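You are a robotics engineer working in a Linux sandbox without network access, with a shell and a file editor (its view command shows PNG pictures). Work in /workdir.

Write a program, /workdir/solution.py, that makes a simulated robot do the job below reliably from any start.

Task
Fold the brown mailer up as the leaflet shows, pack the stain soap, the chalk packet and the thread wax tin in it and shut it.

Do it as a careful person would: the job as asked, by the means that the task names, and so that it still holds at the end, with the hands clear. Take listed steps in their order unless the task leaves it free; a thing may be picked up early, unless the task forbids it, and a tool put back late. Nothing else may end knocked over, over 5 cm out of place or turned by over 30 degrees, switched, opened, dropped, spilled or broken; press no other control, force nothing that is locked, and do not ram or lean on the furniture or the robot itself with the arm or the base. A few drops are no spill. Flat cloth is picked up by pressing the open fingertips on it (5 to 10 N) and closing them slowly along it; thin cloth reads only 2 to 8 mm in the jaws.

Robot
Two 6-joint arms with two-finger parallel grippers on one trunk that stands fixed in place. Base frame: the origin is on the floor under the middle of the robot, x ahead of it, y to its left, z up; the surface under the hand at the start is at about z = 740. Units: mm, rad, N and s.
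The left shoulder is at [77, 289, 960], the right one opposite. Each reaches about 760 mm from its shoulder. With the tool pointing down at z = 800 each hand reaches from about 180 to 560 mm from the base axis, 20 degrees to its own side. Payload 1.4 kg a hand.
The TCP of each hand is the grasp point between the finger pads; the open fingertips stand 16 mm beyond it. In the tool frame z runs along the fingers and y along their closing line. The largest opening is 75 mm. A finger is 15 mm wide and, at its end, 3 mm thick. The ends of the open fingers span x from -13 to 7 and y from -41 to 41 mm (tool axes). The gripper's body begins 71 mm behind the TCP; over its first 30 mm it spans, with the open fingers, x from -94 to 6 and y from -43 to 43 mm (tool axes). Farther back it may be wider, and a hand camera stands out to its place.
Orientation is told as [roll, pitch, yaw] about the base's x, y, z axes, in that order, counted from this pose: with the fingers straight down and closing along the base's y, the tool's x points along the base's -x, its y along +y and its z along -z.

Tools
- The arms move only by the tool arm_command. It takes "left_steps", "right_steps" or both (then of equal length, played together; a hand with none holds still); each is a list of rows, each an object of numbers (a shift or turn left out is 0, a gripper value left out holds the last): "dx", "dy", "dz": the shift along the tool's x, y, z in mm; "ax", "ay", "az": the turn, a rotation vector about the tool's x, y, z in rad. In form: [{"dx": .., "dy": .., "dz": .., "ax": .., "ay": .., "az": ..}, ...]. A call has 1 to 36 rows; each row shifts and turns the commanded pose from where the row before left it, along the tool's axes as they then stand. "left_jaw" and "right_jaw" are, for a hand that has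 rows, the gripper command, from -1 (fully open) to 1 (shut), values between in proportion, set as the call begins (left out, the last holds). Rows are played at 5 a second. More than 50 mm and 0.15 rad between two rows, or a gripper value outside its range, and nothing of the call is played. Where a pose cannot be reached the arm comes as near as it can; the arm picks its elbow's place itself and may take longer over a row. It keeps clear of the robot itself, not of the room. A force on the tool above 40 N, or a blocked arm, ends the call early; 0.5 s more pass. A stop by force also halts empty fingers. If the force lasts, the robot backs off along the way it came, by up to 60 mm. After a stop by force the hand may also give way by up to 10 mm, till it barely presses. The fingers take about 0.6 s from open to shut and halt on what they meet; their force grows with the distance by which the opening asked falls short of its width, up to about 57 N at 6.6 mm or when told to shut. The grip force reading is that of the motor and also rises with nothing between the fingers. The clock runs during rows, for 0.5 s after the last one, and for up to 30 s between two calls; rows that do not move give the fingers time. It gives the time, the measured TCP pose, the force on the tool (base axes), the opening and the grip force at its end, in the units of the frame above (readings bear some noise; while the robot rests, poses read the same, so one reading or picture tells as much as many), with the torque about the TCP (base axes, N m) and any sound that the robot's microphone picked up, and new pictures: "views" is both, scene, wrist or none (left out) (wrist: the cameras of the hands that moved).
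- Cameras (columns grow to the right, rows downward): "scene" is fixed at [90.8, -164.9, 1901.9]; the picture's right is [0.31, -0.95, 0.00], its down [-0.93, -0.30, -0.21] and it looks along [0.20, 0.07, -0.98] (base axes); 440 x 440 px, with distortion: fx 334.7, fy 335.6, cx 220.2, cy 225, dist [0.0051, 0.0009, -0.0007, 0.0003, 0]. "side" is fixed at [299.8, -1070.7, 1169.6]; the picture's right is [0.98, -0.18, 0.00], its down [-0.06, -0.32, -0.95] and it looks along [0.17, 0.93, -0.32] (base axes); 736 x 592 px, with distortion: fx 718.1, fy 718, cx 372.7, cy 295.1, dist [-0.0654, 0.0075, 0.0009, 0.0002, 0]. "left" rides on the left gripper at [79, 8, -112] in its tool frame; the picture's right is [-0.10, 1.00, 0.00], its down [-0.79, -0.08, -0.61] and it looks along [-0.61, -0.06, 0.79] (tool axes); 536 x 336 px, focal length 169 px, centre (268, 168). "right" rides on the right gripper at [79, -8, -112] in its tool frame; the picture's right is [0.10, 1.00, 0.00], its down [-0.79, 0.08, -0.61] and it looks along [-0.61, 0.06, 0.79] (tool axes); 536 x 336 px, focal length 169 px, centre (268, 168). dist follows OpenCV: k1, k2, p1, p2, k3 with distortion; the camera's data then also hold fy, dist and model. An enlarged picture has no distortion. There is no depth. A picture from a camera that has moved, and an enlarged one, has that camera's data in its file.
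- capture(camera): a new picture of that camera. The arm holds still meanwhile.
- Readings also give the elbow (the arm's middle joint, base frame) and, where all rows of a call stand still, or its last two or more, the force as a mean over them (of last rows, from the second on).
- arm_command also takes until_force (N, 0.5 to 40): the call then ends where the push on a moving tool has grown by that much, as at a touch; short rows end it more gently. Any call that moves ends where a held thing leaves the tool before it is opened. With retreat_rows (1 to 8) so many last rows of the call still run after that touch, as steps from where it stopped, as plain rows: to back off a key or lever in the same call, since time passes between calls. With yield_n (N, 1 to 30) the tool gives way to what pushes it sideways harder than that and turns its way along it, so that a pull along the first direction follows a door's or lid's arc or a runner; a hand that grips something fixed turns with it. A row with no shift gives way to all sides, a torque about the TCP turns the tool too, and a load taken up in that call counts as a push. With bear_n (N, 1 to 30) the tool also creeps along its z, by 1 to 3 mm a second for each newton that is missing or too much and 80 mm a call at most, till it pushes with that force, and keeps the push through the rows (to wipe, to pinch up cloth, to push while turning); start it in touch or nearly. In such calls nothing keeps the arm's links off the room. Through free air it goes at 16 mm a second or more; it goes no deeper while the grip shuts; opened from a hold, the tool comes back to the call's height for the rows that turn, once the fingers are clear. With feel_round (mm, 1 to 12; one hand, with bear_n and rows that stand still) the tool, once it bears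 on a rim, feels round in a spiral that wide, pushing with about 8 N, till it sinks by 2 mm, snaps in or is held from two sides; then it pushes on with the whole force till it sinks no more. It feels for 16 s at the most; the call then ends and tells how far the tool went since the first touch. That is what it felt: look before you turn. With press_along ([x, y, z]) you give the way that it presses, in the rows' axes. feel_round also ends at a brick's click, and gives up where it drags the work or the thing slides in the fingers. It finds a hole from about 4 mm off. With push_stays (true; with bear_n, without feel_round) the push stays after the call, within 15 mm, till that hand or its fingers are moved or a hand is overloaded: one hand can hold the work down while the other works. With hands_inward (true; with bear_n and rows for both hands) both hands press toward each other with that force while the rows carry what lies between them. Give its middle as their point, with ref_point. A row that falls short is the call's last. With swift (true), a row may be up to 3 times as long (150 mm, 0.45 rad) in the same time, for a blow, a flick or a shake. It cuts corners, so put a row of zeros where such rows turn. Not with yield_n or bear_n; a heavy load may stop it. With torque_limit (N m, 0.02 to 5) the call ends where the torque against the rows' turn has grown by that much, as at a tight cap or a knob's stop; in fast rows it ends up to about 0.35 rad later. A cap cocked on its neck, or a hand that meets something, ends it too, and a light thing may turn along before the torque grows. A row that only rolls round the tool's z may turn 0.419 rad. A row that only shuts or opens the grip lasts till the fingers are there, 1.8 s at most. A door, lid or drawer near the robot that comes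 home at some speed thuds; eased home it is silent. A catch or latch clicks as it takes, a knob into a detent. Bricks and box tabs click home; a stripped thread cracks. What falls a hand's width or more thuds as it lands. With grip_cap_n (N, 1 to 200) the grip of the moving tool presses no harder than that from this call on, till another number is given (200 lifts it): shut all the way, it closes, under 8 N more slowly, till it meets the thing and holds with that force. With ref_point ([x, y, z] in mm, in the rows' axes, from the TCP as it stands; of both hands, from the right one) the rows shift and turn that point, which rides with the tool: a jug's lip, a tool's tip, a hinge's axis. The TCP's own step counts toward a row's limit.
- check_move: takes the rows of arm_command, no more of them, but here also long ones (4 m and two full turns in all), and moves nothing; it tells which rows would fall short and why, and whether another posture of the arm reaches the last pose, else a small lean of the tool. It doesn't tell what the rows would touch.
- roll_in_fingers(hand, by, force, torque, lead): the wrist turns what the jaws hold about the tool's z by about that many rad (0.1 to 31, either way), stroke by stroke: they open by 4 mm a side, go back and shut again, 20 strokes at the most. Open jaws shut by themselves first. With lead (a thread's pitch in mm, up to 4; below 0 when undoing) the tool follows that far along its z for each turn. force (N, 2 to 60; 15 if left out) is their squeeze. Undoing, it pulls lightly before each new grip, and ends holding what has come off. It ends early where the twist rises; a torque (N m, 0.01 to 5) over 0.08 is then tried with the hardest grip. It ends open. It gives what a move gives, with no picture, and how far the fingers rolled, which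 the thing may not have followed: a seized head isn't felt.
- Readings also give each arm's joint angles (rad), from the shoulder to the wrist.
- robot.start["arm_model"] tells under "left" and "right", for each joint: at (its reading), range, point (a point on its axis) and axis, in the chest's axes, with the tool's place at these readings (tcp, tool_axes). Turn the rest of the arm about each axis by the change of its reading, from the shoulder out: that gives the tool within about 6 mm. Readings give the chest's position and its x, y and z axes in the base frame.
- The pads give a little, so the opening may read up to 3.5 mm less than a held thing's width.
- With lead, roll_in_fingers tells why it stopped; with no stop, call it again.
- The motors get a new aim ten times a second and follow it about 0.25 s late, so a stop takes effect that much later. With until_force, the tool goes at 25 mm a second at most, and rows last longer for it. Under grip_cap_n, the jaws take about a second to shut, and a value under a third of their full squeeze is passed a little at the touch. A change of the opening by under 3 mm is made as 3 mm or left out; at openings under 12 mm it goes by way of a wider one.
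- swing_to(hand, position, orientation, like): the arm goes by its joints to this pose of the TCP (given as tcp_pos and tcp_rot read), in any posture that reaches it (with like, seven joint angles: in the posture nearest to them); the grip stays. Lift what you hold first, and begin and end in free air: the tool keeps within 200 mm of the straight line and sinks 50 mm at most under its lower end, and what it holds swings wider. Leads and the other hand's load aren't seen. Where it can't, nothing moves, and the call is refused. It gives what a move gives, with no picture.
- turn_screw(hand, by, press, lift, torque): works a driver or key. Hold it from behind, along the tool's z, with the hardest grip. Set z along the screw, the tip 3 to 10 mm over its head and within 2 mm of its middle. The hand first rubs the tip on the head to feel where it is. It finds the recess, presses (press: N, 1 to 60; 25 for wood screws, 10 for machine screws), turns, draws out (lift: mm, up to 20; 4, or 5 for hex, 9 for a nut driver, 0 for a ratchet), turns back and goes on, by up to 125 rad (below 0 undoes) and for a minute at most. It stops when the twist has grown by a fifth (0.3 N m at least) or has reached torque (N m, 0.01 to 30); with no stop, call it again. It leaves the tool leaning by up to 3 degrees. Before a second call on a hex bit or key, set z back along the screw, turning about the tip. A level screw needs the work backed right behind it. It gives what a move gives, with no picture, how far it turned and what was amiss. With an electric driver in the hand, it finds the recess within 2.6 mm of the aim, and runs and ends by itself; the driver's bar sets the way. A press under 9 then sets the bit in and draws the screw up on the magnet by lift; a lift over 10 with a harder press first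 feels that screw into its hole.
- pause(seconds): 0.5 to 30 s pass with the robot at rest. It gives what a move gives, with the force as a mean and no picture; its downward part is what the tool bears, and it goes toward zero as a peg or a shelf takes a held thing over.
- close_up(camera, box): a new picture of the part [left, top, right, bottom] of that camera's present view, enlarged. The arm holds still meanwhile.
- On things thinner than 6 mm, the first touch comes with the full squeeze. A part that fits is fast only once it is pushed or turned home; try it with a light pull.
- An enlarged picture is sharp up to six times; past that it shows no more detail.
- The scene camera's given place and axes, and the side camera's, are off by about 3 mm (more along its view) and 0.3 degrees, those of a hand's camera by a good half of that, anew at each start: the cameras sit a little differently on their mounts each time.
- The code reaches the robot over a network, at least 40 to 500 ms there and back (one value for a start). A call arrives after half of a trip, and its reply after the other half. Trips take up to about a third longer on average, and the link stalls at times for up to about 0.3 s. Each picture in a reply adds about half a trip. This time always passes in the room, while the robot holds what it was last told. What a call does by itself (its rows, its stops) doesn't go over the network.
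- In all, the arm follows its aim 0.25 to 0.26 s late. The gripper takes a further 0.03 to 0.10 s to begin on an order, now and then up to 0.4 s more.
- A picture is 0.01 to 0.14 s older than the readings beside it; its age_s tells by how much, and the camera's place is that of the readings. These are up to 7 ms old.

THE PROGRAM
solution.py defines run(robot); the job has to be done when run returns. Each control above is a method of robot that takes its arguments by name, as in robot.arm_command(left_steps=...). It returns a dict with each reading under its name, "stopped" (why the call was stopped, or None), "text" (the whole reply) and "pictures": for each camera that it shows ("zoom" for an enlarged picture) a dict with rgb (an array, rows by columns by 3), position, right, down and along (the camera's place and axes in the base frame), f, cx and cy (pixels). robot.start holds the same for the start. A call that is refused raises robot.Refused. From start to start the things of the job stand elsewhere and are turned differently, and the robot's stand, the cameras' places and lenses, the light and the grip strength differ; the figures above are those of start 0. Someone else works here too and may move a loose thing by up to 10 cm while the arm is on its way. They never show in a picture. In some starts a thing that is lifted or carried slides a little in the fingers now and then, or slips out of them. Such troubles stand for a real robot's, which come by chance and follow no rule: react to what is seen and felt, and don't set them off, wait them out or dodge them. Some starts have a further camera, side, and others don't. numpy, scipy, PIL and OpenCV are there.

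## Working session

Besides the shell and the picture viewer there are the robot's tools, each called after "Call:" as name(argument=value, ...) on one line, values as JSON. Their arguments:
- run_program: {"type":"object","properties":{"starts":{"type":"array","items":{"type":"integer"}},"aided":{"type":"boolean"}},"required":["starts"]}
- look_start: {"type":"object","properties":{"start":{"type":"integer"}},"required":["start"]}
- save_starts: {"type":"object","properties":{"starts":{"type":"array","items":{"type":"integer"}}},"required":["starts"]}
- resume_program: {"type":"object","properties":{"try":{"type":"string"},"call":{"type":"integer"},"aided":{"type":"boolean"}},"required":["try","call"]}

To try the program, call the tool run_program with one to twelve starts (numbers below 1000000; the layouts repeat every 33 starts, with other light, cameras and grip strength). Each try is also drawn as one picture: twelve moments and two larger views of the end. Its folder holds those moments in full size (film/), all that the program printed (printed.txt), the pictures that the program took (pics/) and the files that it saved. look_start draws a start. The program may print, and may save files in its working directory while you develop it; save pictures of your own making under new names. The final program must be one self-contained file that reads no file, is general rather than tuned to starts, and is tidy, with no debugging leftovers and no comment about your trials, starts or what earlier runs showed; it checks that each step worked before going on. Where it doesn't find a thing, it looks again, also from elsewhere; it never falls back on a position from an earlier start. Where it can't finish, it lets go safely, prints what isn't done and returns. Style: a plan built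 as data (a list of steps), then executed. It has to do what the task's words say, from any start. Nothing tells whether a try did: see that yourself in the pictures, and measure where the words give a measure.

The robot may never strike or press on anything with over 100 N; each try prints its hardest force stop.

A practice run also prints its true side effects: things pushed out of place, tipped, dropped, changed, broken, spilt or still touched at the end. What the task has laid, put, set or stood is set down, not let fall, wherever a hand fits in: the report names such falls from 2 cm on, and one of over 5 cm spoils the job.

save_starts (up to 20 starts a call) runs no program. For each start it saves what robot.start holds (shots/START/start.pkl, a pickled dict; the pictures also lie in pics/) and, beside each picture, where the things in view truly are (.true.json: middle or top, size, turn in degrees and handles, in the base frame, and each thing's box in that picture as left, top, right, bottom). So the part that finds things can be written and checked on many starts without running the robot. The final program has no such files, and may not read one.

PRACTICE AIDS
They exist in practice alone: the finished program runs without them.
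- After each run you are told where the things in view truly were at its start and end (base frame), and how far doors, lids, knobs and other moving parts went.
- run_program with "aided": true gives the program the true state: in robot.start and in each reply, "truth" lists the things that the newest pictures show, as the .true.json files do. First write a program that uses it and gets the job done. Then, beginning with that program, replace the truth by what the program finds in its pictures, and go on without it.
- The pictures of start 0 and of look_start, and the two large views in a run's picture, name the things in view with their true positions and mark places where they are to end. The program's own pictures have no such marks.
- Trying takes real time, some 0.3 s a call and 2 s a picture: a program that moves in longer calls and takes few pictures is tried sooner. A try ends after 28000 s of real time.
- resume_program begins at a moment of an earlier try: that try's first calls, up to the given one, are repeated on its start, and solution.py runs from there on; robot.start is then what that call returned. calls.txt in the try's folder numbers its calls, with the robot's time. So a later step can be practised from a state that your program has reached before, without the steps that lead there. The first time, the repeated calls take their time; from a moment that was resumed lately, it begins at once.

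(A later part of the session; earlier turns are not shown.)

```bash
cd /workdir; cat src/40_arm.py
```

```text
# ---------------------------------------------------------------- the arms

TIP = Pose((0, 0, 16))
DOWN = np.diag([-1.0, 1.0, -1.0])
JOINTS = [0, 1, 3, 4, 5, 6]


class Arm:
    """One arm's kinematics, its calibration and what it was last told.

    Poses are those of the point between the fingertips.
    """

    PLAY = np.radians([0.23, 0.07, 0.03, 0.05, 0.09, 0.07])
    SAG = np.radians([0, 0.04, 0.05, 0.6, 1.05, 0])
    STIFFNESS = vec(80, 80, 80, 10, 10, 10)
    BIAS = np.radians([0, -0.4, -0.1, -0.2, 0, 0])
    # joint zeros, base shift, base tilt, camera shift, camera turn, extra sag
    SPREAD = np.r_[0.02, 0.02, 0.02, 0.04, 0.04, 0.04, 12, 8, 5, 0.01, 0.025, [1.7] * 3, [0.004] * 3, 0.001, 0.005]

    def __init__(self, name, start):
        self.name = name
        model = start["arm_model"][name]
        self.zero = np.array(model["at"])[JOINTS]
        self.low, self.high = np.array(model["range"])[JOINTS].T
        chest = Pose(start["chest position"], np.array(start["chest axes"]).T)
        self.points = chest(np.array(model["point"])[JOINTS])
        self.axes = np.array([unit(chest.r @ a) for a in np.array(model["axis"])[JOINTS]])
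        u, _, v = np.linalg.svd(np.array(model["tool_axes"]).T)
        self.home = chest * Pose(model["tcp"], u @ v) * TIP
        self.errors = np.zeros(len(self.SPREAD))
        self.sightings = []
        self.read(start)
        self.mount = self.nominal(self.q).inverse() * View(start["pictures"][name]).pose
        self.stand()

    def stand(self):
        """Take the arm as it stands for what it is told."""
        self.aim, self.sent = self.q.copy(), self.q.copy()
        self.way, self.trim, self.push = np.zeros((3, 6))
        self.goal = self.pose()

    def read(self, reply):
        self.q = np.array(reply[self.name + "_joint angles"])[JOINTS]
        self.width = reply[self.name + "_grip_width"]
        self.force = np.array(reply[self.name + "_wrist_force"])

    def chain(self, q):
        """The tip's pose, and the joints' points and axes."""
        p, r, points, axes = np.zeros(3), np.eye(3), [], []
        for point, axis, angle in zip(self.points, self.axes, q - self.zero):
            o, a = p + r @ point, r @ axis
            step = rot(a * angle)
            p, r = o + step @ (p - o), step @ r
            points.append(o)
            axes.append(a)
        return Pose(p, r) * self.home, np.array(points), np.array(axes)

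    def nominal(self, q):
        return self.chain(q)[0]

    def weight(self, q):
        """The torque of the arm's own weight on each joint."""
        tip, points, axes = self.chain(q)
        masses = np.array([(points[1] + points[2]) / 2, (points[2] + points[3]) / 2, points[4], tip((-40, 0, -126))])
        carried = np.array([[0, 0, 0, 0], [1.2, 1, 0.7, 0.8], [0, 1, 0.7, 0.8], [0, 0, 0.7, 0.8],
                            [0, 0, 0, 0.8], [0, 0, 0, 0.8]])
        levers = carried @ masses - carried.sum(1)[:, None] * points
        return -0.00981 * (levers[:, 1] * axes[:, 0] - levers[:, 0] * axes[:, 1])

    def true(self, q, play=0, errors=None, weight=None):
        """Where the tip really is at these readings."""
        e = self.errors if errors is None else errors
        weight = self.weight(q) if weight is None else weight
        sag = (self.SAG + vec(0, e[17], 0, e[18], 0, 0)) * weight
        tip = self.nominal(q + e[:6] + sag - self.PLAY * play)
        tilt = rot(vec(e[9], e[10], 0))
        return Pose(self.points[0] + e[6:9] + tilt @ (tip.p - self.points[0]), tilt @ tip.r)

    def play(self):
        return np.clip((self.sent - self.q) / vec(0.004, 0.01, 0.01, 0.01, 0.01, 0.01), -1, 1)

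    def strain(self):
        """The torque that each joint surely puts on the world, beyond its friction."""
        lag, drag = self.sent - self.q - self.BIAS, self.drag(self.q)
        return self.STIFFNESS * (lag - np.clip(lag, -drag, drag))

    def pose(self):
        return self.true(self.q, self.play(), weight=self.weight(self.q) - self.strain())

    def torques(self, q, push):
        return self.jacobian(q).T @ push / 1000

    def felt(self):
        """The force that the tip puts on the world; its part across the fingers is the surer one."""
        trust = 1 / (self.STIFFNESS * self.drag(self.q))
        lever = self.jacobian(self.q)[:3].T / 1000
        torque = self.STIFFNESS * (self.sent - self.q - self.BIAS - self.drag(self.q) * self.way)
        return np.linalg.lstsq(lever * trust[:, None], torque * trust, rcond=None)[0]

    def lens(self, errors=None):
        e = self.errors if errors is None else errors
        return self.mount.nudged(e[11:17])

    def jacobian(self, q):
        tip, points, axes = self.chain(q)
        return np.vstack([np.cross(axes, tip.p - points).T, axes.T])

    def solve(self, pose, q, push=np.zeros(6), margin=0.07):
        """The readings near q at which the tip is at this pose, or None."""
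        for _ in range(25):
            miss = self.true(q, weight=self.weight(q) - self.torques(q, push)).twist_to(pose)
            if np.abs(miss[:3]).max() < 0.05 and np.abs(miss[3:]).max() < 3e-4:
                return q if (q > self.low + margin).all() and (q < self.high - margin).all() and q[2] > 0.35 else None
            step = np.linalg.lstsq(self.jacobian(q), miss, rcond=None)[0]
            q = q + step * min(1, 0.4 / np.abs(step).max())
        return None

    def slack(self, pose):
        """How many degrees the joints stay off their limits at this pose; below zero where the hand cannot go."""
        q = self.solve(pose, self.zero)
        x, _, z = pose([(87, 0, -136), (-44, 0, -100), (-44, 0, -212)]).T
        if q is None or (np.hypot(np.maximum(x - 135, 0), np.maximum(np.abs(z - 900) - 25, 0)) < (50, 75, 65)).any():
            return -1
        return np.degrees(min((q - self.low).min(), (self.high - q).min(), q[2] - 0.25))

    def drag(self, q):
        """By how much each joint trails its command for friction."""
        return np.radians([0.25, np.clip(0.175 * self.weight(q)[1] - 0.3, 0.5, 2), 0.9, 0.8, 0.85, 0.85])

    def command(self):
        """The joint command that brings the arm to rest at its aim."""
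        spring = self.torques(self.aim, self.push) / self.STIFFNESS
        return self.aim + self.drag(self.aim) * self.way + self.trim + self.BIAS + spring

    def learn(self, lens, information):
        """Refit the calibration with one more measured pose of the hand's camera."""
        spread = 0.3 * np.linalg.inv(information) + np.diag(np.repeat((0.5, 0.0015), 3) ** 2)
        self.sightings.append((self.q, self.play(), self.weight(self.q), lens,
                               np.linalg.cholesky(np.linalg.inv(spread)).T))

        def misses(scaled):
            e = scaled * self.SPREAD
            return np.concatenate([scaled] + [w @ (self.true(q, play, e, weight) * self.lens(e)).twist_to(seen)
                                              for q, play, weight, seen, w in self.sightings])

        fit = least_squares(misses, self.errors / self.SPREAD, loss="soft_l1", f_scale=2, max_nfev=12)
        self.errors = fit.x * self.SPREAD
        self.goal = self.true(self.aim)


def between(start, waypoints, step, angle):
    """Poses from start through the waypoints, at most step mm and angle rad apart."""
    poses = []
    for goal in waypoints:
        twist = start.twist_to(goal)
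        n = max(1, int(np.ceil(max(np.linalg.norm(twist[:3]) / step, np.linalg.norm(twist[3:]) / angle) - 1e-6)))
        poses += [start.nudged(twist * (i + 1) / n) for i in range(n)]
        start = goal
    return poses


class Waypoint(namedtuple("Waypoint", "pose wrench")):
    """A pose of the fingertips, and the force and torque (N mm) that they are to put on the world there."""

    def __new__(cls, pose, force=(0, 0, 0), torque=(0, 0, 0)):
        return super().__new__(cls, pose, np.r_[force, torque].astype(float))

    def shifted(self, by):
        return Waypoint(self.pose.shifted(by))


class Body:
    """Moves the two arms and takes pictures."""

    def __init__(self, robot):
        self.robot = robot
        self.arms = {h: Arm(h, robot.start) for h in HANDS}
        self.lenses = {camera: View(robot.start["pictures"][camera]) for camera in CAMERAS}
        self.overhead = self.lenses["scene"].pose
        self.clicks = 0

    def call(self, control, **arguments):
        reply = getattr(self.robot, control)(**arguments)
        self.clicks += str(reply.get("heard")).count("click")
        return reply

    def play(self, commands, jaws=None, rest=0, **options):
        """Send joint commands, one list for each hand that moves, as rows."""
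        n = max(len(c) for c in commands.values()) + rest
        commands = {h: c + c[-1:] * (n - len(c)) for h, c in commands.items()}
        tracks = {h: [self.arms[h].nominal(q) * TIP.inverse() for q in [self.arms[h].sent] + c] for h, c in commands.items()}
        rows, sources = {h: [] for h in commands}, []
        for i in range(n):
            parts = max(len(between(t[i], [t[i + 1]], 48, 0.145)) for t in tracks.values())
            sources += [i] * parts
            for h, t in tracks.items():
                poses = [t[i].nudged(t[i].twist_to(t[i + 1]) * k / parts) for k in range(parts + 1)]
                for a, b in zip(poses, poses[1:]):
                    step = a.inverse() * b
                    rows[h].append(dict(zip(("dx", "dy", "dz", "ax", "ay", "az"),
                                            np.r_[step.p, rotvec(step.r)].tolist())))
        grips = {h + "_jaw": float(np.clip(1 - opening / 37.5, -1, 1)) for h, opening in (jaws or {}).items()}
        for i in range(0, len(sources), 36):
            reply = self.call("arm_command", **{h + "_steps": r[i:i + 36] for h, r in rows.items()}, **grips, **options)
            for arm in self.arms.values():
                arm.read(reply)
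            short = [key for key in reply if "as far as" in key]
            if reply["stopped"] or short:
                told = {h: [arm.sent] for h, arm in self.arms.items()}
                for h in HANDS if reply["stopped"] else commands:
                    self.arms[h].sent = self.arms[h].q.copy()
                let_go = re.search(r"row (\d+).*held thing left", reply["stopped"] or "")
                if let_go:
                    done = sources[min(i + int(let_go[1]), len(sources)) - 1]
                    return self.play({**told, **{h: c[done:] for h, c in commands.items()}}, jaws, 1, **options)
                for h in HANDS if reply["stopped"] else commands:
                    self.arms[h].stand()
                raise Failed(f"an arm was stopped: {reply['stopped'] or short}")
        for h, c in commands.items():
            self.arms[h].sent = c[-1]

    def drive(self, plans, **options):
        """Play each hand's list of (joint angles, pose, wrench)."""
        commands = {h: [] for h in plans}
        for h, plan in plans.items():
            arm = self.arms[h]
            for q, arm.goal, arm.push in plan:
                arm.way = np.clip(arm.way + (q - arm.aim) / 0.004, -1, 1)
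                arm.trim = arm.trim * np.exp(-np.abs(q - arm.aim).max() / 0.9)
                arm.aim = q
                commands[h].append(arm.command())
        self.play(commands, **options)

    def travel(self, ways, **options):
        """Take each hand by its joints through poses in free air."""
        plans = {}
        for h, waypoints in ways.items():
            arm, plans[h] = self.arms[h], []
            q = arm.aim
            for goal, _ in waypoints:
                end = arm.solve(goal, arm.zero)
                if end is None:
                    raise Failed(f"the {h} hand cannot reach {goal.p.round()}")
                n = int(np.abs(end - q).max() / 0.1) + 1
                plans[h] += [(q + (end - q) * t, goal, np.zeros(6)) for t in np.arange(1, n + 1) / n]
                q = end
        self.drive(plans, **options)

    def move(self, ways, step=25, **options):
        """Take each hand straight from waypoint to waypoint."""
        plans = {}
        for h, waypoints in ways.items():
            arm, plans[h] = self.arms[h], []
            q, pose, push = arm.aim, arm.goal, arm.push
            for goal, force in waypoints:
                twist = pose.twist_to(goal)
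                n = int(np.ceil(max(np.linalg.norm(twist[:3]) / step, np.linalg.norm(twist[3:]) / 0.1,
                                    np.linalg.norm((force - push)[:3]) / 3, 1e-3)))
                for t in np.arange(1, n + 1) / n:
                    q = arm.solve(pose.nudged(twist * t), q, push + (force - push) * t)
                    if q is None:
                        raise Failed(f"the {h} hand cannot reach {goal.p.round()}")
                    plans[h].append((q, pose.nudged(twist * t), push + (force - push) * t))
                pose, push = goal, force
        self.drive(plans, **options)

    def follow(self, hand, waypoints, step=10, gain=0.7, most=3, **options):
        """Take a hand through its waypoints, making up at each for what it missed, with at most so many newtons."""
        arm = self.arms[hand]
        for waypoint in waypoints:
            self.move({hand: [waypoint]}, step, **options)
            lag = np.linalg.solve(arm.jacobian(arm.q), arm.pose().twist_to(arm.goal))
            limit = most * vec(0.5, 0.5, 0.4, 0.25, 0.2, 0.06) / arm.STIFFNESS + arm.drag(arm.aim)
            arm.trim = np.clip(arm.trim + gain * lag, -limit, limit)

    def grip(self, hand, opening, rest=3, **options):
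        self.play({hand: [self.arms[hand].sent]}, {hand: opening}, rest, **options)

    def camera(self, name):
        return self.overhead if name == "scene" else self.arms[name].pose() * self.arms[name].lens()

    def view(self, camera, points=None):
        """A new picture: the whole of it, or an enlarged part that holds these points."""
        if points is None:
            reply, name = self.call("capture", camera=camera), camera
        else:
            whole = self.lenses[camera]
            uv, size = whole.project(points, self.camera(camera)), vec(*whole.rgb.shape[1::-1])
            low, high = np.clip(uv.min(0), 0, size), np.clip(uv.max(0), 0, size)
            half = np.maximum((high - low) / 2, size / 12)
            middle = np.clip((low + high) / 2, half, size - half)
            box = np.r_[middle - half, middle + half].astype(int).tolist()
            reply, name = self.call("close_up", camera=camera, box=box), "zoom"
        return View(reply["pictures"][name], self.camera(camera))
```

```bash
cd /workdir; cat src/50_job.py
```

```text
# ---------------------------------------------------------------- ways to hold the hands

def facing(yaw, lean=0, towards=0):
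    """A tool orientation: fingers down and turned by yaw, then leant so that the tips lead towards an azimuth."""
    return turn(turn(Z, towards) @ -Y, lean) @ turn(Z, yaw) @ DOWN


def pointing(lean_x, lean_y, camera):
    """A tool orientation whose tips lead by these angles along x and y, with the hand's camera towards a direction."""
    z = unit((np.tan(np.radians(lean_x)), np.tan(np.radians(lean_y)), -1))
    y = unit(np.cross(z, camera))
    return np.c_[np.cross(y, z), y, z]


def side(hand):
    """The sign of the mailer's x on a hand's side, once the mailer faces the robot."""
    return 1 if hand == "right" else -1


def other(hand):
    return HANDS[hand == "left"]


def leaning(hand, outward, backward, camera=-90):
    """`pointing` as the right hand would, with the camera towards an azimuth; the left hand's is the mirror image."""
    return pointing(side(hand) * outward, backward, turn(Z, camera) @ X * (side(hand), 1, 1))


def from_shoulder(hand, points):
    return np.asarray(points)[..., :2] - (60, -300 * side(hand))


def natural(hand, point):
    """The pose in which a hand reaches a point most easily."""
    out = from_shoulder(hand, point)
    return Pose(point, facing(azimuth(out), max(20, (np.linalg.norm(out) - 440) / 4.5), azimuth(out)))


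def along(value, table):
    """Interpolates the row of a table whose first column has this value."""
    table = np.array(table, float)
    return [np.interp(value, table[:, 0], column) for column in table.T[1:]]


# ---------------------------------------------------------------- where the mailer goes

MIDDLE = vec(0, 55, 0)


def _press_spots():
    polygons = [np.array(p[3], np.float32) for p in PANELS.values()]
    return np.array([(x, y, CARD) for x in range(-225, 226, 15) for y in range(-112, 300, 15)
                     if max(cv2.pointPolygonTest(g, (x, y), True) for g in polygons) > 14])


PRESS_SPOTS = _press_spots()


def slide_path(start, goal, turning):
    """Poses of the blank while it turns about its middle and that middle goes straight."""
    a, b = start(MIDDLE), goal(MIDDLE)
    n = int(max(abs(turning) / 4, np.linalg.norm(b - a) / 10)) + 1
    return [on_table(*(a + (b - a) * t)[:2], start.yaw + turning * t) * Pose(-MIDDLE) for t in np.arange(n + 1) / n]


def crowding(table, poses):
    """A cost that grows as the flat blank comes near other things."""
    rims = np.array([pose(BLANK_RIM[0][::4]) for pose in poses])
    return (np.maximum(0, 40 - table.room(rims).min(1)) ** 2).sum()


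def raising_place(table):
    """Where the blank lies while its front and back walls are raised: askew, so that each hand reaches one of them."""
    x = np.clip(table.low[0] + 80, 378, 400)
    places = {(dx, dy): on_table(x - dx, dy - 20, -28) for dx, dy in product((0, 10), range(0, 81, 10))}
    return places[min(places, key=lambda d: np.hypot(*d) + crowding(table, [places[d]]))]


def working_place(table):
    """Where the mailer stands for the rest of the job: square in front of the robot."""
    return on_table(np.interp(table.low[0], (150, 200, 310, 350), (375, 395, 395, 425)), 0, -90)


def plan_slide(table, start, goal):
    """The blank's best path from start to goal, straight or by way of a place with room to turn."""
    short = wrap(goal.yaw - start.yaw)
    paths = []
    for turning in [short] + [short - 360 * np.sign(short)] * int(abs(short) > 100):
        paths.append(slide_path(start, goal, turning))
        for x, y, share in product(range(0, 81, 40), range(-40, 121, 40), (0, 0.5)):
            via = on_table(max(350, table.low[0] + 110) + x, y, start.yaw + share * turning) * Pose(-MIDDLE)
            paths.append(slide_path(start, via, share * turning) + slide_path(via, goal, (1 - share) * turning)[1:])
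    return min(paths, key=lambda path: crowding(table, path) + 30 * len(path))


# ---------------------------------------------------------------- the job

def sight_pose(hand, x, y, z, yaw, lean, towards):
    """A pose given for the left hand; the right hand's is the mirror image."""
    s = -side(hand)
    return Pose((x, s * y, z), facing(s * yaw, lean, s * towards))


WATCH = (280, 250, 1040, -45, 35, -45)
ASIDE = (180, 520, 970, 30, 5, 30)


class Work:
    """What is known of the scene, and the moves that all steps share. Points are in the mailer's frame."""

    def __init__(self, robot):
        self.body = Body(robot)
        self.arms = self.body.arms
        self.box, self.table = None, None
        self.shape = dict.fromkeys(PANELS, 0)
        self.places = {}

    def park(self, sight=WATCH, hands=HANDS):
        poses = {h: sight_pose(h, *sight) for h in hands}
        ways = {h: [Waypoint(pose)] for h, pose in poses.items() if np.linalg.norm(self.arms[h].goal.p - pose.p) > 15}
        if ways:
            self.body.travel(ways, jaws=dict.fromkeys(ways, 75), rest=1)

    def look(self, *loose):
        """Find the mailer, and the angles of some creases."""
        self.park()
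        poses = panel_poses(self.box, self.shape)
        around = np.concatenate([corners(name, pose, 0) for name, pose in poses.items()])
        around = (around[:, None] + cuboid((-25, -25, 0), (25, 25, 0))).reshape(-1, 3)
        self.views = [self.body.view(camera, around) for camera in CAMERAS[:3 if loose else 1]]
        self.box, _, share = fit_mailer(self.views[0], self.box, self.shape, (), 40)

    def tip(self, point, r, finger=(0, 0, 0), force=(0, 0, 0)):
        """The waypoint that puts a point of the fingers at a point with a force."""
        pose, force = self.box * Pose(point, r) * Pose(-np.asarray(finger)), self.box.r @ force
        return Waypoint(pose, force, np.cross(pose.r @ finger, force))

    def panel(self, name, angles={}):
        return panel_poses(Pose(), {**self.shape, **angles})[name]

    def against(self, name, spot, angles, r, finger=(0, 0, 0), across=0, inward=0):
        """The waypoint that pushes a spot of a panel's outer face, across the panel and towards its crease."""
        pose = self.panel(name, angles)
        point = pose(spot)
        point[2] = max(point[2], 0)
        return self.tip(point, r, finger, pose.r @ (across * Z + inward * np.cross(PANELS[name][2], Z)))

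    def where(self, hand, finger=(0, 0, 0)):
        return self.box.inverse()(self.arms[hand].pose()(finger))

    def hold(self, hand, point, r, force=22):
        """Press a flat panel on the table with shut fingertips."""
        point = vec(*point, CARD)
        self.body.travel({hand: [self.tip(point - 90 * r[:, 2] + 30 * Z, r)]}, jaws={hand: 0})
        self.body.move({hand: [self.tip(point + 20 * Z, r), self.tip(point + 4 * Z, r),
                               self.tip(point, r, force=-force * Z)]}, step=15)

    def on_front(self, hand, angle, force=0, back=0):
        """The waypoint at which the fingers stand astride the front wall and press it on the table."""
        r = leaning(hand, -24, 90 - angle, 0)
        return self.tip(self.panel("front", {"front": angle})((58 * side(hand), -104, 1.5)) - back * r[:, 2], r, force=-force * Z)

    def pinch_front(self, hand, force):
        """Take the front wall between the fingers, set it upright and press the mailer on the table by it."""
        gate = self.on_front(hand, 87).shifted(self.box.r @ (120 * side(hand), -15, 110))
        self.body.travel({hand: [gate, self.on_front(hand, 87, back=70)]}, jaws={hand: 44})
        self.body.follow(hand, [self.on_front(hand, 87, back=back) for back in (40, 15, 0)])
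        self.body.grip(hand, 0)
        if not 0.8 < self.arms[hand].width < 6:
            raise Failed("the front wall is not between the fingers")
        self.body.move({hand: [self.on_front(hand, 87, force)]})
        self.shape["front"] = 87

    def withdraw(self, hand, by=90, opening=None):
        """Take the load off, open the fingers if told to, and draw back along them."""
        rest = Waypoint(self.arms[hand].goal)
        if opening:
            self.body.move({hand: [rest]}, step=5)
            self.body.grip(hand, opening, grip_cap_n=200)
        self.body.move({hand: [rest, rest.shifted(12 * Z), rest.shifted(12 * Z - by * rest.pose.r[:, 2])]}, rest=2)

    def let_go(self):
        """After a trouble: take the load off both hands, free the fingers and draw them back."""
        for hand in sorted(HANDS, key=lambda h: np.linalg.norm(self.arms[h].push[:3])):
            arm = self.arms[hand]
            if arm.goal.p[2] < TABLE + 200:
                try:
                    self.withdraw(hand, 70, min(75, arm.width + 25) if 0.8 < arm.width else None)
                except (Failed, self.body.robot.Refused) as trouble:
                    print(f"The {hand} hand does not draw back freely: {trouble}.")

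    def catch(self, hand, edge, inward, r, finger):
        """Set a fingertip on the table outside a flat panel's edge and slide it in; whether it met the edge."""
        edge = vec(*edge, 0)
        for gap in (5, 8, 11):
            start = edge - gap * inward
            self.body.move({hand: [self.tip(start + 25 * Z, r, finger), self.tip(start + 8 * Z, r, finger)]}, step=15)
            self.body.move({hand: [self.tip(start, r, finger), self.tip(start, r, finger, -4 * Z)]}, step=3)
            landed = self.where(hand, finger)
            goal = landed + inward * ((edge - landed) @ inward)
            self.body.move({hand: [self.tip(landed, r, finger, 1.5 * inward - 4 * Z),
                                   self.tip(goal, r, finger, 3 * inward - 4 * Z),
                                   self.tip(goal, r, finger, 5 * inward - 4 * Z)]}, step=2, rest=1)
            caught = self.where(hand, finger)
            if (edge - landed) @ inward > -1 and (caught - edge) @ inward < 6 and caught[2] - landed[2] < 2:
                return True
            self.body.move({hand: [self.tip(caught - 12 * inward + 3 * Z, r, finger)]})
        return False


# ---- getting ready

SIGHTS = [(330, 200, 900, 0, 10, -30), (360, 120, 830, -70, 10, -60), (300, 90, 850, -120, 25, -90),
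          (400, 60, 820, 20, 35, 0), (380, 0, 830, -40, 35, -100), (280, 60, 820, 40, 5, 0),
          (380, 180, 810, -20, 25, -120)]
CLOSE_SIGHTS = [(400, 150, 800, -10, 45, -85), (400, 20, 810, 80, 25, -40), (440, 90, 830, -90, 30, -30),
                (360, 60, 800, -25, 45, -35), WATCH]


def survey(work):
    """Find the blank and the table, and correct the overhead camera's pose by the blank."""
    work.park(ASIDE)
    whole = work.body.view("scene")
    rough, share = search_blank(whole)
    if share < 0.6:
        raise Failed("the blank is not in the picture")
    view = work.body.view("scene", rough(cuboid((-270, -150, 0), (270, 330, 0))))
    given = view.pose = work.body.lenses["scene"].pose
    fit_to_blank(view, rough, 12)
    seen = given * view.pose.inverse() * rough
    middle = seen(MIDDLE)
    middle = given.p + (middle - given.p) * (TABLE - given.p[2]) / (middle[2] - given.p[2])
    work.box = on_table(*middle[:2], seen.yaw) * Pose(-MIDDLE)
    view.pose = given
    fit_to_blank(view, work.box, 5, (4, 0.005))
    whole.pose = work.body.overhead = view.pose
    work.table = Table(whole, work.box)
    found = {item: find_item(whole, item, work.table.low, work.table.high, tolerance=16) for item in ITEMS}
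    work.places = {item: pose for item, pose in found.items() if pose}


def calibrate(work, hand, sights):
    """Learn where a hand truly is from its camera's pictures of the flat blank."""
    arm, before = work.arms[hand], work.box
    known, errors = list(arm.sightings), arm.errors
    for pose in [sight_pose(hand, *sight) for sight in sights]:
        if arm.solve(pose, arm.zero) is None:
            continue
        work.body.travel({hand: [Waypoint(pose)]}, rest=2)
        view = work.body.view(hand)
        agree, information = fit_to_blank(view, work.box, 25 if len(arm.sightings) < 3 else 12)
        if agree > 50:
            arm.learn(view.pose, information)
    work.look()
    if np.abs(work.box(BLANK_RIM[0]) - before(BLANK_RIM[0])).max() > 5:
        arm.sightings, arm.errors = known, errors
        raise Failed("the blank moved while it served as the reference")
    if len(arm.sightings) < 3:
        raise Failed(f"the {hand} hand's camera does not see the blank")


def slide_stroke(work, path):
    """Press on the flat blank with both hands and take it as far along a path as they reach."""
    tracks = np.array([pose(PRESS_SPOTS) for pose in path])
    room = {}
    for h in HANDS:
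        out = np.linalg.norm(from_shoulder(h, tracks), axis=-1)
        room[h] = np.minimum.reduce([590 - out, out - 250, tracks[..., 0] - max(work.table.low[0] + 25, 300)])
    apart = np.linalg.norm(PRESS_SPOTS[:, None] - PRESS_SPOTS, axis=-1) - 200
    across = tracks[:, :, None, 1] - tracks[:, None, :, 1] - 180
    margin = np.minimum(np.minimum(room["left"][:, :, None], room["right"][:, None]), np.minimum(apart, across))
    margin = np.minimum.accumulate(margin)
    last = int((margin.max((1, 2)) >= 0).sum()) - 1
    if last < 1:
        raise Failed("the blank is out of reach")
    ways = {h: tracks[:last + 1, i] for h, i in zip(HANDS, np.unravel_index(margin[last].argmax(), apart.shape))}

    def at(hand, point, height=0, force=(0, 0, 0)):
        return Waypoint(natural(hand, point).shifted(height * Z), force)

    work.body.travel({h: [at(h, w[0], 60)] for h, w in ways.items()}, jaws=dict.fromkeys(HANDS, 0))
    work.body.move({h: [at(h, w[0], 10), at(h, w[0], 0, -10 * Z)] for h, w in ways.items()}, step=12)
    work.body.move({h: [at(h, p, 0, 5 * unit(d) - 10 * Z) for p, d in zip(w, np.gradient(w, axis=0))]
                    for h, w in ways.items()}, step=40)
    work.body.move({h: [at(h, w[-1], 0, -8 * Z), at(h, w[-1], 5), at(h, w[-1], 60)] for h, w in ways.items()})
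    work.box = path[last]


def slide_blank(work):
    goal = raising_place(work.table)
    for _ in range(8):
        if np.linalg.norm(work.box.p - goal.p) < 15 and abs(wrap(work.box.yaw - goal.yaw)) < 4:
            return
        slide_stroke(work, plan_slide(work.table, work.box, goal))
        work.look()
    raise Failed("the blank does not slide into place")
```

```bash
cd /workdir; cat src/70_fold.py
```

```text
# ---- folding. A crease keeps about six tenths of the angle that it is bent to, so each is bent well beyond its aim.

def fold_front(work):
    """Lift the front wall by its edge, get a fingertip under it and bend it far over."""
    body, hand, x, finger = work.body, "right", 42, vec(0, -15, 0)
    work.hold("left", (-12, 28), pointing(14, -25, -X), 25)
    steep, slant = pointing(-5, 6, -X), pointing(-8, 25, -X)

    def edge(angle, across, inward, off=0):
        return work.against("front", (x, -132 - off, 0), {"front": angle}, steep, finger, across, inward)

    def face(angle, across=0, inward=0):
        depth, bend = np.interp(angle, (60, 90), (8, 14)), np.radians(min(angle - 65, 0))
        spot = (x, depth * np.cos(bend) - 130.5, depth * np.sin(bend))
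        return work.against("front", spot, {"front": angle}, slant, finger, across, inward)

    body.travel({hand: [work.tip((x, -145, 80), steep, finger)]}, jaws={hand: 30})
    if work.catch(hand, (x, -130.5), Y, steep, finger):
        body.move({hand: [work.tip((x, -131, 0), steep, finger, (0, 9, -4))]})
        body.move({hand: [edge(4, 2, 9), edge(14, 3, 9), edge(30, 4, 7)]}, 2)
        body.move({hand: [edge(30, 0, 0), edge(5, 0, 0, 10)]}, 8)
    body.move({hand: [work.tip((x, -138, 0), slant, finger, -2 * Z), face(6, 0, 1), face(8, 1.5, 5), face(20, 4, 5),
                      face(35, 4.5, 3)]}, 3)
    body.move({hand: [face(a, 4.3, 2.5) for a in range(48, 149, 10)]}, 8)
    body.robot.pause(seconds=15)
    body.move({hand: [face(a) for a in range(140, 59, -10)]}, 10)
    work.shape["front"] = 83
    for h in (hand, "left"):
        work.withdraw(h)
    work.look("front")


def raise_back(work):
    """Lift the tuck's edge, get a fingertip under it and raise tuck, lid and back wall together."""
    body, hand, x, finger, steep = work.body, "left", -10, vec(5, 20, 0), pointing(28, -10, -X)

    def edge(back, lid, across, inward, off=0):
        angles = {"back": back, "lid": lid, "tuck": min(lid / 3, 6)}
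        return work.against("tuck", (x, 313 + off, 0), angles, steep, finger, across, inward)

    def slant(back):
        return pointing(*along(back, [(0, 28, -30), (40, 27, -30), (80, 25, -35), (140, 25, -15)]), -X)

    def face(back, across=0, inward=0, depth=32):
        angles = {"back": back, "lid": np.interp(back, (0, 14, 26, 40, 140), (10, 25, 40, 45, 46)), "tuck": 3}
        bend = np.radians(min(sum(angles.values()) - 60, 0))
        spot = (x, 313 - depth * np.cos(bend), depth * np.sin(bend))
        return work.against("tuck", spot, angles, slant(back), finger, across, inward)

    body.travel({hand: [work.tip((x, 335, 80), steep, finger)]}, jaws={hand: 40})
    work.hold("right", (0, -12), pointing(0, 25, -Y), 25)
    if work.catch(hand, (x, 313), -Y, steep, finger):
        body.move({hand: [edge(0, 0, -4, 8), edge(0, 0, -1, 8)]})
        body.move({hand: [edge(*row) for row in ((1, 1, 0.5, 7), (3, 3, 1, 7), (6, 6, 1.2, 7), (10, 11, 1.5, 7),
                                                 (12, 15, 1.3, 6.5), (11, 27, 1.3, 6.5), (10, 38, 1.3, 6.5))]}, 5)
        body.move({hand: [edge(10, 38, 0, 2), edge(6, 28, 0, 1, 3), edge(2, 16, 0, 0, 8), edge(0, 4, 0, 0, 15)]}, 10)
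    work.shape["lid"] = 10
    work.withdraw("right")
    work.hold("right", (215, 0), pointing(0, 32, -Y))
    body.move({hand: [work.tip((x, 325, 5), slant(0), finger), work.tip((x, 300, 3), slant(0), finger, -2 * Y)]}, 8)
    body.move({hand: [face(a, 1.3, np.interp(a, (2, 20), (2, 0.3))) for a in (2, *range(5, 41, 5))]}, 10)
    body.move({hand: [face(a, 1.3, 0.3) for a in range(45, 101, 5)]}, 15)
    body.move({hand: [face(a) for a in range(95, 34, -10)] + [face(35, depth=-25), face(30, depth=-45)]})
    work.shape.update(back=46, lid=22, tuck=1)
    body.travel({hand: [work.tip((-120, 320, 190), pointing(20, -20, -X))]})
    work.withdraw("right")
    work.look("back")


def fold_back(work):
    """Bend the raised back wall far over, pushing on the lid just above it."""
    body, hand, first = work.body, "left", work.shape["back"]

    def face(back, across=0, inward=0, off=2, height=38):
        r = pointing(*along(back, [(45, 38, -62), (145, 20, -15)]), -X)
        return work.against("lid", (20, 130 + height, -off), {"back": back, "lid": 22}, r, across=across, inward=inward)

    work.hold("right", (215, 0), pointing(0, 32, -Y))
    body.travel({hand: [work.tip((-120, 320, 190), pointing(20, -20, -X)), work.tip((0, 260, 125), pointing(33, -45, -X))]},
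                jaws={hand: 0})
    body.move({hand: [face(first - 10, off=30, height=50), face(first - 8, off=10)]}, 30)
    body.move({hand: [face(a, np.interp(a - first, (0, 40), (0.5, 2.7)), 1) for a in spaced(first, 152, 10)]}, 10)
    body.robot.pause(seconds=15)
    body.move({hand: [face(a) for a in range(145, 64, -10)]
               + [face(65, off=30, height=40), work.tip((-20, 220, 140), pointing(33, -35, -X))]}, 20)
    work.shape.update(back=83, lid=24)
    body.travel({hand: [work.tip((-200, 260, 200), pointing(10, -5, -X))]})
    work.withdraw("right")
    work.look("front", "back", "lid")


def place_mailer(work):
    """Take the mailer by its front wall and slide it to where it faces the robot."""
    body, hand, goal = work.body, "left", working_place(work.table)
    spot, r = work.panel("front")((-45, -100, 1.5)), pointing(12, 90 - work.shape["front"], -X)
    body.travel({hand: [work.tip((-205, -20, 215), r), work.tip(spot - 90 * r[:, 2], r)]}, jaws={hand: 44})
    body.follow(hand, [work.tip(spot - back * r[:, 2], r) for back in (45, 15, 0)], 15)
    body.grip(hand, 0, rest=5, grip_cap_n=25)
    if not 0.8 < work.arms[hand].width < 6:
        raise Failed("the front wall is not between the fingers")
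    waypoints = []
    for work.box in slide_path(work.box, goal, wrap(goal.yaw - work.box.yaw)):
        waypoints.append(work.tip(spot, r, force=-2 * Z))
    body.move({hand: waypoints}, 12)
    work.withdraw(hand, 70, 44)
    body.move({hand: [work.tip((-170, -85, 150), r)]})
    work.look("front", "back", "lid")
    if np.linalg.norm(work.box.p - goal.p) > 25 or abs(wrap(work.box.yaw - goal.yaw)) > 6:
        raise Failed("the mailer does not face the robot")


# an ear's angle, and the hand's lean and camera for it
EAR_HANDS = {"back": [(-6, -48, -2, -80), (35, -48, 15, -105), (80, -46, 32, -130), (145, -45, 40, -150)],
             "front": [(-6, -28, 24, -160), (35, -30, 22, -165), (80, -35, 12, -160), (145, -42, 2, -168)]}


def fold_ear(work, hand, wall):
    """Sweep an ear in, pushing low down so that its wall is not tipped."""
    body, s, name = work.body, side(hand), f"{hand} {wall} ear"
    spot = (144 * s, 75.5) if wall == "back" else (147 * s, -75.5)

    def face(angle, across=0, off=6):
        return work.against(name, (*spot, -off), {name: angle}, leaning(hand, *along(angle, EAR_HANDS[wall])), across=across)

    first = work.shape[name]
    start = face(first, off=20)
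    body.move({hand: [start.shifted(work.box.r @ (50 * s, 0, 25))]}, 40, jaws={hand: 0})
    body.follow(hand, [start, face(first, off=13), face(first, 0.3)]
                + [face(a, np.interp(a, (40, 110), (1.2, 1.6))) for a in spaced(first + 12, 150, 10.5)])
    end = face(75, off=22)
    body.move({hand: [face(a) for a in range(150, 79, -10)] + [end, end.shifted(-50 * end.pose.r[:, 2])]}, 15)
    work.shape[name] = 82


def fold_ears(work, hand):
    s, holder = side(hand), other(hand)
    work.hold(holder, (-155 * s, -10), leaning(hand, 31, 7, -60))
    for wall, gate in (("back", work.tip((260 * s, -20, 120), leaning(hand, -40, 0))),
                       ("front", work.tip((200 * s, -90, 120), leaning(hand, -25, 22, -150)))):
        work.body.travel({hand: [gate]}, jaws={hand: 0})
        fold_ear(work, hand, wall)
    work.body.travel({hand: [work.tip((260 * s, -20, 140), leaning(hand, -31, 7, -120))]})
    work.withdraw(holder)
    work.look("front", "back", "lid")


def stand_back_wall(work, hand, force):
    """Stand the back wall upright by pressing one of its ears down. Returns the way out again."""
    s, slant, first = side(hand), leaning(hand, -22, 28, -170), work.shape["back"]

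    def ear(back, force=0, above=0):
        return work.tip(work.panel(f"{hand} back ear", {"back": back})((145 * s, 118.5 + above, 1.5)), slant, force=-force * Z)

    gate = work.tip((190 * s, -20, 130), slant)
    work.body.travel({hand: [gate, ear(first, above=35)]}, jaws={hand: 0})
    work.body.follow(hand, [ear(first, above=20), ear(first, above=10)])
    work.body.move({hand: [ear(first), ear((first + 90) / 2, 2), ear(91, 4), ear(92, force)]}, 5)
    work.shape["back"] = 90
    return {hand: [ear(90), ear(90, above=25), gate]}


def open_lid(work):
    """Bend the lid back out of the way."""
    body, first = work.body, work.shape["lid"]

    def face(lid, force=0, off=3):
        r = pointing(-20, np.interp(lid, (-50, 25), (48, 56)), -Y)
        return work.against("lid", (40, 240, CARD + off), {"lid": lid}, r, across=-force)

    gate, way_out = work.tip((170, -30, 170), pointing(-20, 48, -Y)), stand_back_wall(work, "left", 14)
    body.travel({"right": [gate, face(first, off=45)]}, jaws={"right": 0})
    body.follow("right", [face(first, off=15)] + [face(a, 1.3) for a in spaced(first - 8, -35, 10)], 15)
    body.move({"right": [face(a, off=8) for a in range(-35, 16, 10)] + [face(20, off=30), gate]}, 20)
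    body.move(way_out)
    work.shape.update(back=82, lid=-6)
    work.look("back", "lid")


def roll_side(work, hand):
    """Raise a side flap, curl it over the ears, squeeze it shut low down and press its tabs home with the palm."""
    body, s, arm = work.body, side(hand), work.arms[hand]
    finger, steep = vec(0, -20 * s, 0), leaning(hand, -10, 3)

    def flap(outer, curl):
        return {f"{hand} outer": outer, f"{hand} top": curl / 2, f"{hand} inner": curl / 2}

    def edge(outer, curl, across, inward, off=0):
        return work.against(f"{hand} inner", (s * (246 + off), -8, 0), flap(outer, curl), steep, finger, across, inward)

    def face(outer, curl):
        y, *lean = along(outer + curl, [(20, -10, -38, 5), (60, -10, -35.3, 15), (140, 12, -30, 42)])
        return work.against(f"{hand} inner", (234 * s, y, outer / 12 - 12), flap(outer, curl), leaning(hand, *lean), across=1.3)

    def astride(x, z, opening, lean=0, force=0):
        return work.tip((s * x, 15, z), leaning(hand, lean, 43), (0, s * opening / 2, 0), -force * Z)

    def palm(force):
        return work.tip((100 * s, -47, 73), leaning(hand, 0, 43), (6, 0, -87), -force * Z)

    work.pinch_front(other(hand), 20)
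    body.travel({hand: [work.tip((270 * s, -8, 70), steep, finger)]}, jaws={hand: 40})
    if work.catch(hand, (246 * s, -8), -s * X, steep, finger):
        body.move({hand: [edge(0, 0, -4, 8), edge(0, 0, -1, 8)]})
        body.move({hand: [edge(*row) for row in ((1, 2, 0.5, 7), (3, 6, 1, 7), (6, 12, 1.3, 6.5), (9, 22, 1.5, 6),
                                                 (11, 35, 1.5, 5.5), (12, 50, 1.5, 5))]}, 4)
        body.move({hand: [edge(12, 50, 0, 1.5), edge(7, 36, 0, 0.5, 3), edge(3, 22, 0, 0, 10), edge(0, 15, 0, 0, 25)]}, 10)
    low = leaning(hand, -38, 5)
    body.move({hand: [work.tip((275 * s, -10, 15), low)]}, 15, jaws={hand: 0})
    body.follow(hand, [work.tip((255 * s, -10, 5), low), work.tip((238 * s, -10, 5), low, force=-s * X)])
    body.follow(hand, [face(*row) for row in ((8, 22), (18, 28), (30, 33), (45, 38), (60, 42), (75, 46), (88, 52))])
    for opening in (24, 48, 68):
        body.move({hand: [astride(64, 117, opening, -28, 1)]}, 10, jaws={hand: opening})
    for row in ((54, 104, 68, -25, 2), (48, 90, 66, -23, 3), (47, 74, 64, -20, 4), (53, 59, 56, -16, 4)):
        body.follow(hand, [astride(*row)], jaws={hand: row[2]})
    if work.shape["back"] < 87:
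        body.move({other(hand): [work.on_front(other(hand), 92, 10)]})
        work.withdraw(other(hand), 60, 44)
        stand_back_wall(work, other(hand), 6)
    body.clicks = 0
    for row in ((62, 46, 46, -10, 3), (64, 34, 44, -4, 2), (66, 27, 41, -2, 2)):
        body.follow(hand, [astride(*row)], jaws={hand: row[2]})
    body.move({hand: [astride(78, 25, 28)]}, jaws={hand: 28}, rest=2)
    body.move({hand: [astride(94, 23, 9)]}, 6, jaws={hand: 0}, rest=5)
    if not 6 < arm.width < 12:
        raise Failed(f"the {hand} side wall does not fold shut")
    body.grip(hand, 9, rest=5)
    for force in (6, 14, 22, 26):
        body.move({hand: [palm(force)]}, 6, rest=2)
        if np.linalg.norm(arm.force) > 28:
            break
    work.withdraw(hand, 80, 44)
    work.withdraw(other(hand), 60, 44 * (work.arms[other(hand)].width > 0.8))
    work.shape.update(flap(90, 180), **{f"{hand} front ear": 90, f"{hand} back ear": 90}, front=89, back=89)
    work.look("lid")


def fold_wing(work, hand):
    """Sweep a wing in with shut fingertips, then pinch it against the lid."""
    body, s, name, first = work.body, side(hand), f"{hand} wing", work.shape["lid"]

    def face(angle, lid, opening=0, force=0, off=2):
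        r = pointing(-55 * s, np.interp(angle, (0, 60, 130), (6, 4, -2)), Z)
        finger = (0, -np.sign(r[1, 1]) * opening / 2, 0)
        return work.against(name, (134.3 * s, 202.6, -off), {name: angle, "lid": lid}, r, finger, force)

    gate = work.tip((230 * s, 0, 170), pointing(-45 * s, 5, Z))
    start = face(0, first, off=22)
    work.pinch_front(other(hand), 15)
    body.travel({hand: [gate, start.shifted(work.box.r @ (50 * s, 0, 10))]}, jaws={hand: 0})
    body.follow(hand, [start, face(0, first, off=10), face(0, first + 4, 0, 1)]
                + [face(a, np.interp(a, (0, 30, 80), (first + 6, first + 10, 2)), 0, 2.5) for a in range(15, 76, 15)])
    for opening in (20, 40, 58):
        body.move({hand: [face(75, 2, opening, 2.5)]}, jaws={hand: opening})
    for angle, opening in ((90, 56), (105, 50), (120, 42), (135, 35), (150, 27)):
        body.follow(hand, [face(angle, 0, opening, 2.5 * np.sin(np.radians(angle)))], jaws={hand: opening})
    body.move({hand: [face(166, -2, 12, off=0)]}, jaws={hand: 12}, rest=5)
    for angle, opening in ((150, 30), (130, 44), (105, 58)):
        body.move({hand: [face(angle, 0, opening, off=4)]}, jaws={hand: opening})
    end = face(85, 0, 58, off=10)
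    body.move({hand: [end, end.shifted(work.box.r @ (70 * s, -10, 20))]})
    work.shape[name] = 94
    body.travel({hand: [gate]})
    work.withdraw(other(hand), 60, 44)
    work.look("lid")


def hold_side(work, hand):
    """Press the mailer on the table by the top of a side wall, clear of the lid's way."""
    s, r = side(hand), leaning(hand, -36, 5)
    top = vec(102 * s, 0, 72)
    work.body.travel({hand: [work.tip((220 * s, -30, 170), r), work.tip(top + (25 * s, 0, 45), r)]}, jaws={hand: 0})
    work.body.follow(hand, [work.tip(top + height * Z, r) for height in (25, 14, 6)])
    work.body.move({hand: [work.tip(top, r), work.tip(top, r, force=-18 * Z)]}, 5)


def fold_tuck(work, hand):
    """Pinch the tuck from above and turn it to a right angle."""
    body, first = work.body, work.shape["lid"]

    def pinch(lid, tuck, height=30, torque=0):
        pose = work.panel("tuck", {"lid": lid, "tuck": tuck})
        way = work.tip(pose((45 * side(hand), 250 + height, 1.5)), pose.r @ turn(X, -90) @ leaning(hand, -15, 0, 0))
        return Waypoint(way.pose, torque=work.box.r @ X * torque)

    astride = [pinch(first, 30, height).shifted(work.box.r @ (0, 12, 5)) for height in (100, 80, 55, 32)]
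    body.travel({hand: [work.tip((200 * side(hand), -10, 250), leaning(hand, -20, 35, -60)), astride[0]]}, jaws={hand: 70})
    body.follow(hand, astride[1:])
    body.move({hand: [pinch(first, 30)]}, jaws={hand: 0}, rest=3)
    if not 0.8 < work.arms[hand].width < 6:
        raise Failed("the tuck is not between the fingers")
    body.move({hand: [pinch(np.interp(t, (30, 100), (first, -20)), t, torque=250) for t in range(40, 101, 10)]})
    body.move({hand: [pinch(np.interp(t, (50, 100), (first, -20)), t) for t in range(100, 49, -10)]})
    body.grip(hand, 40)
    body.move({hand: [pinch(first, 50, 60), pinch(first, 50, 95)]})
    work.shape.update(lid=max(first, -2), tuck=42)


def shut_lid(work, hand):
    """Bring the lid down by its tuck, steer the tuck inside the front wall with a finger each side of its crease, and press."""
    body, depth = work.body, 39
    hold_side(work, other(hand))
    fold_tuck(work, hand)

    def push(lid, tuck, force=True, depth=depth, off=1, lean=None):
        pose = work.panel("tuck", {"lid": lid, "tuck": tuck})
        across, bend = force * np.interp(tuck, (50, 100), (0, 240)) / depth, np.radians(tuck)
        down = (force * np.interp(lid, (-8, 30), (30, 210)) - across * (depth + 119 * np.cos(bend))) / (119 * np.sin(bend))
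        return work.tip(pose((0, 250 + depth, -off)), leaning(hand, -15, lean or 23, 0), (0, 31 * side(hand), 0),
                        pose.r @ (0, max(down, -0.6 * across), across))

    def cage(lid, tuck):
        flap, cover = (work.panel(name, {"lid": lid, "tuck": tuck}) for name in ("tuck", "lid"))
        r = leaning(hand, -12, np.interp(lid, (26, 47, 68), (14, 22, 34)), 0)
        point, normal, closing = flap((0, 250 + depth, 0)), cover.r[:, 2], -side(hand) * r[:, 1]
        opening = (cover((0, 200, 0)) - point) @ normal / (closing @ normal)
        lever = cover.inverse()(point + opening * closing)[1] - 130.6
        force = 200 / depth * (flap.r[:, 2] - normal * 119 * np.cos(np.radians(tuck)) / lever)
        return work.tip(point, r, (0, side(hand) * opening / 2, 0), force), opening

    def top(lid, opening, lean, force):
        return work.against("lid", (0, 217, 0), {"lid": lid}, leaning(hand, -12, lean, 0), (0, -side(hand) * opening / 2, 0), force)

    lid, tuck = work.shape["lid"], work.shape["tuck"] + 6
    body.move({hand: [push(lid, tuck, False, 80, 16, 38)]}, jaws={hand: 60})
    body.follow(hand, [push(lid, tuck, False, 60, 16, 33), push(lid, tuck, False, off=13, lean=26), push(lid, tuck, False, off=5)]
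                + [push(*row) for row in ((2, 50), (5, 62), (9, 74), (14, 84), (20, 92), (26, 99))])
    for row in ((28, 100), (34, 105), (40, 110), (47, 114), (54, 117), (59, 117), (64, 116), (68, 113)):
        waypoint, opening = cage(*row)
        body.follow(hand, [waypoint], jaws={hand: opening})
    for row in ((69, 44, 30, 3.5), (70, 54, 22, 3.5), (71, 66, 20, 4)):
        body.move({hand: [top(*row)]}, jaws={hand: row[1]})
    body.follow(hand, [top(lid, 66, 20, 4.5) for lid in (76, 81, 86, 90)])
    body.move({hand: [top(90, 66, 20, 10)]}, rest=3)
    work.shape.update(lid=90, tuck=90)
    for h in (hand, other(hand)):
        work.withdraw(h, 70)
    work.look("lid")
```

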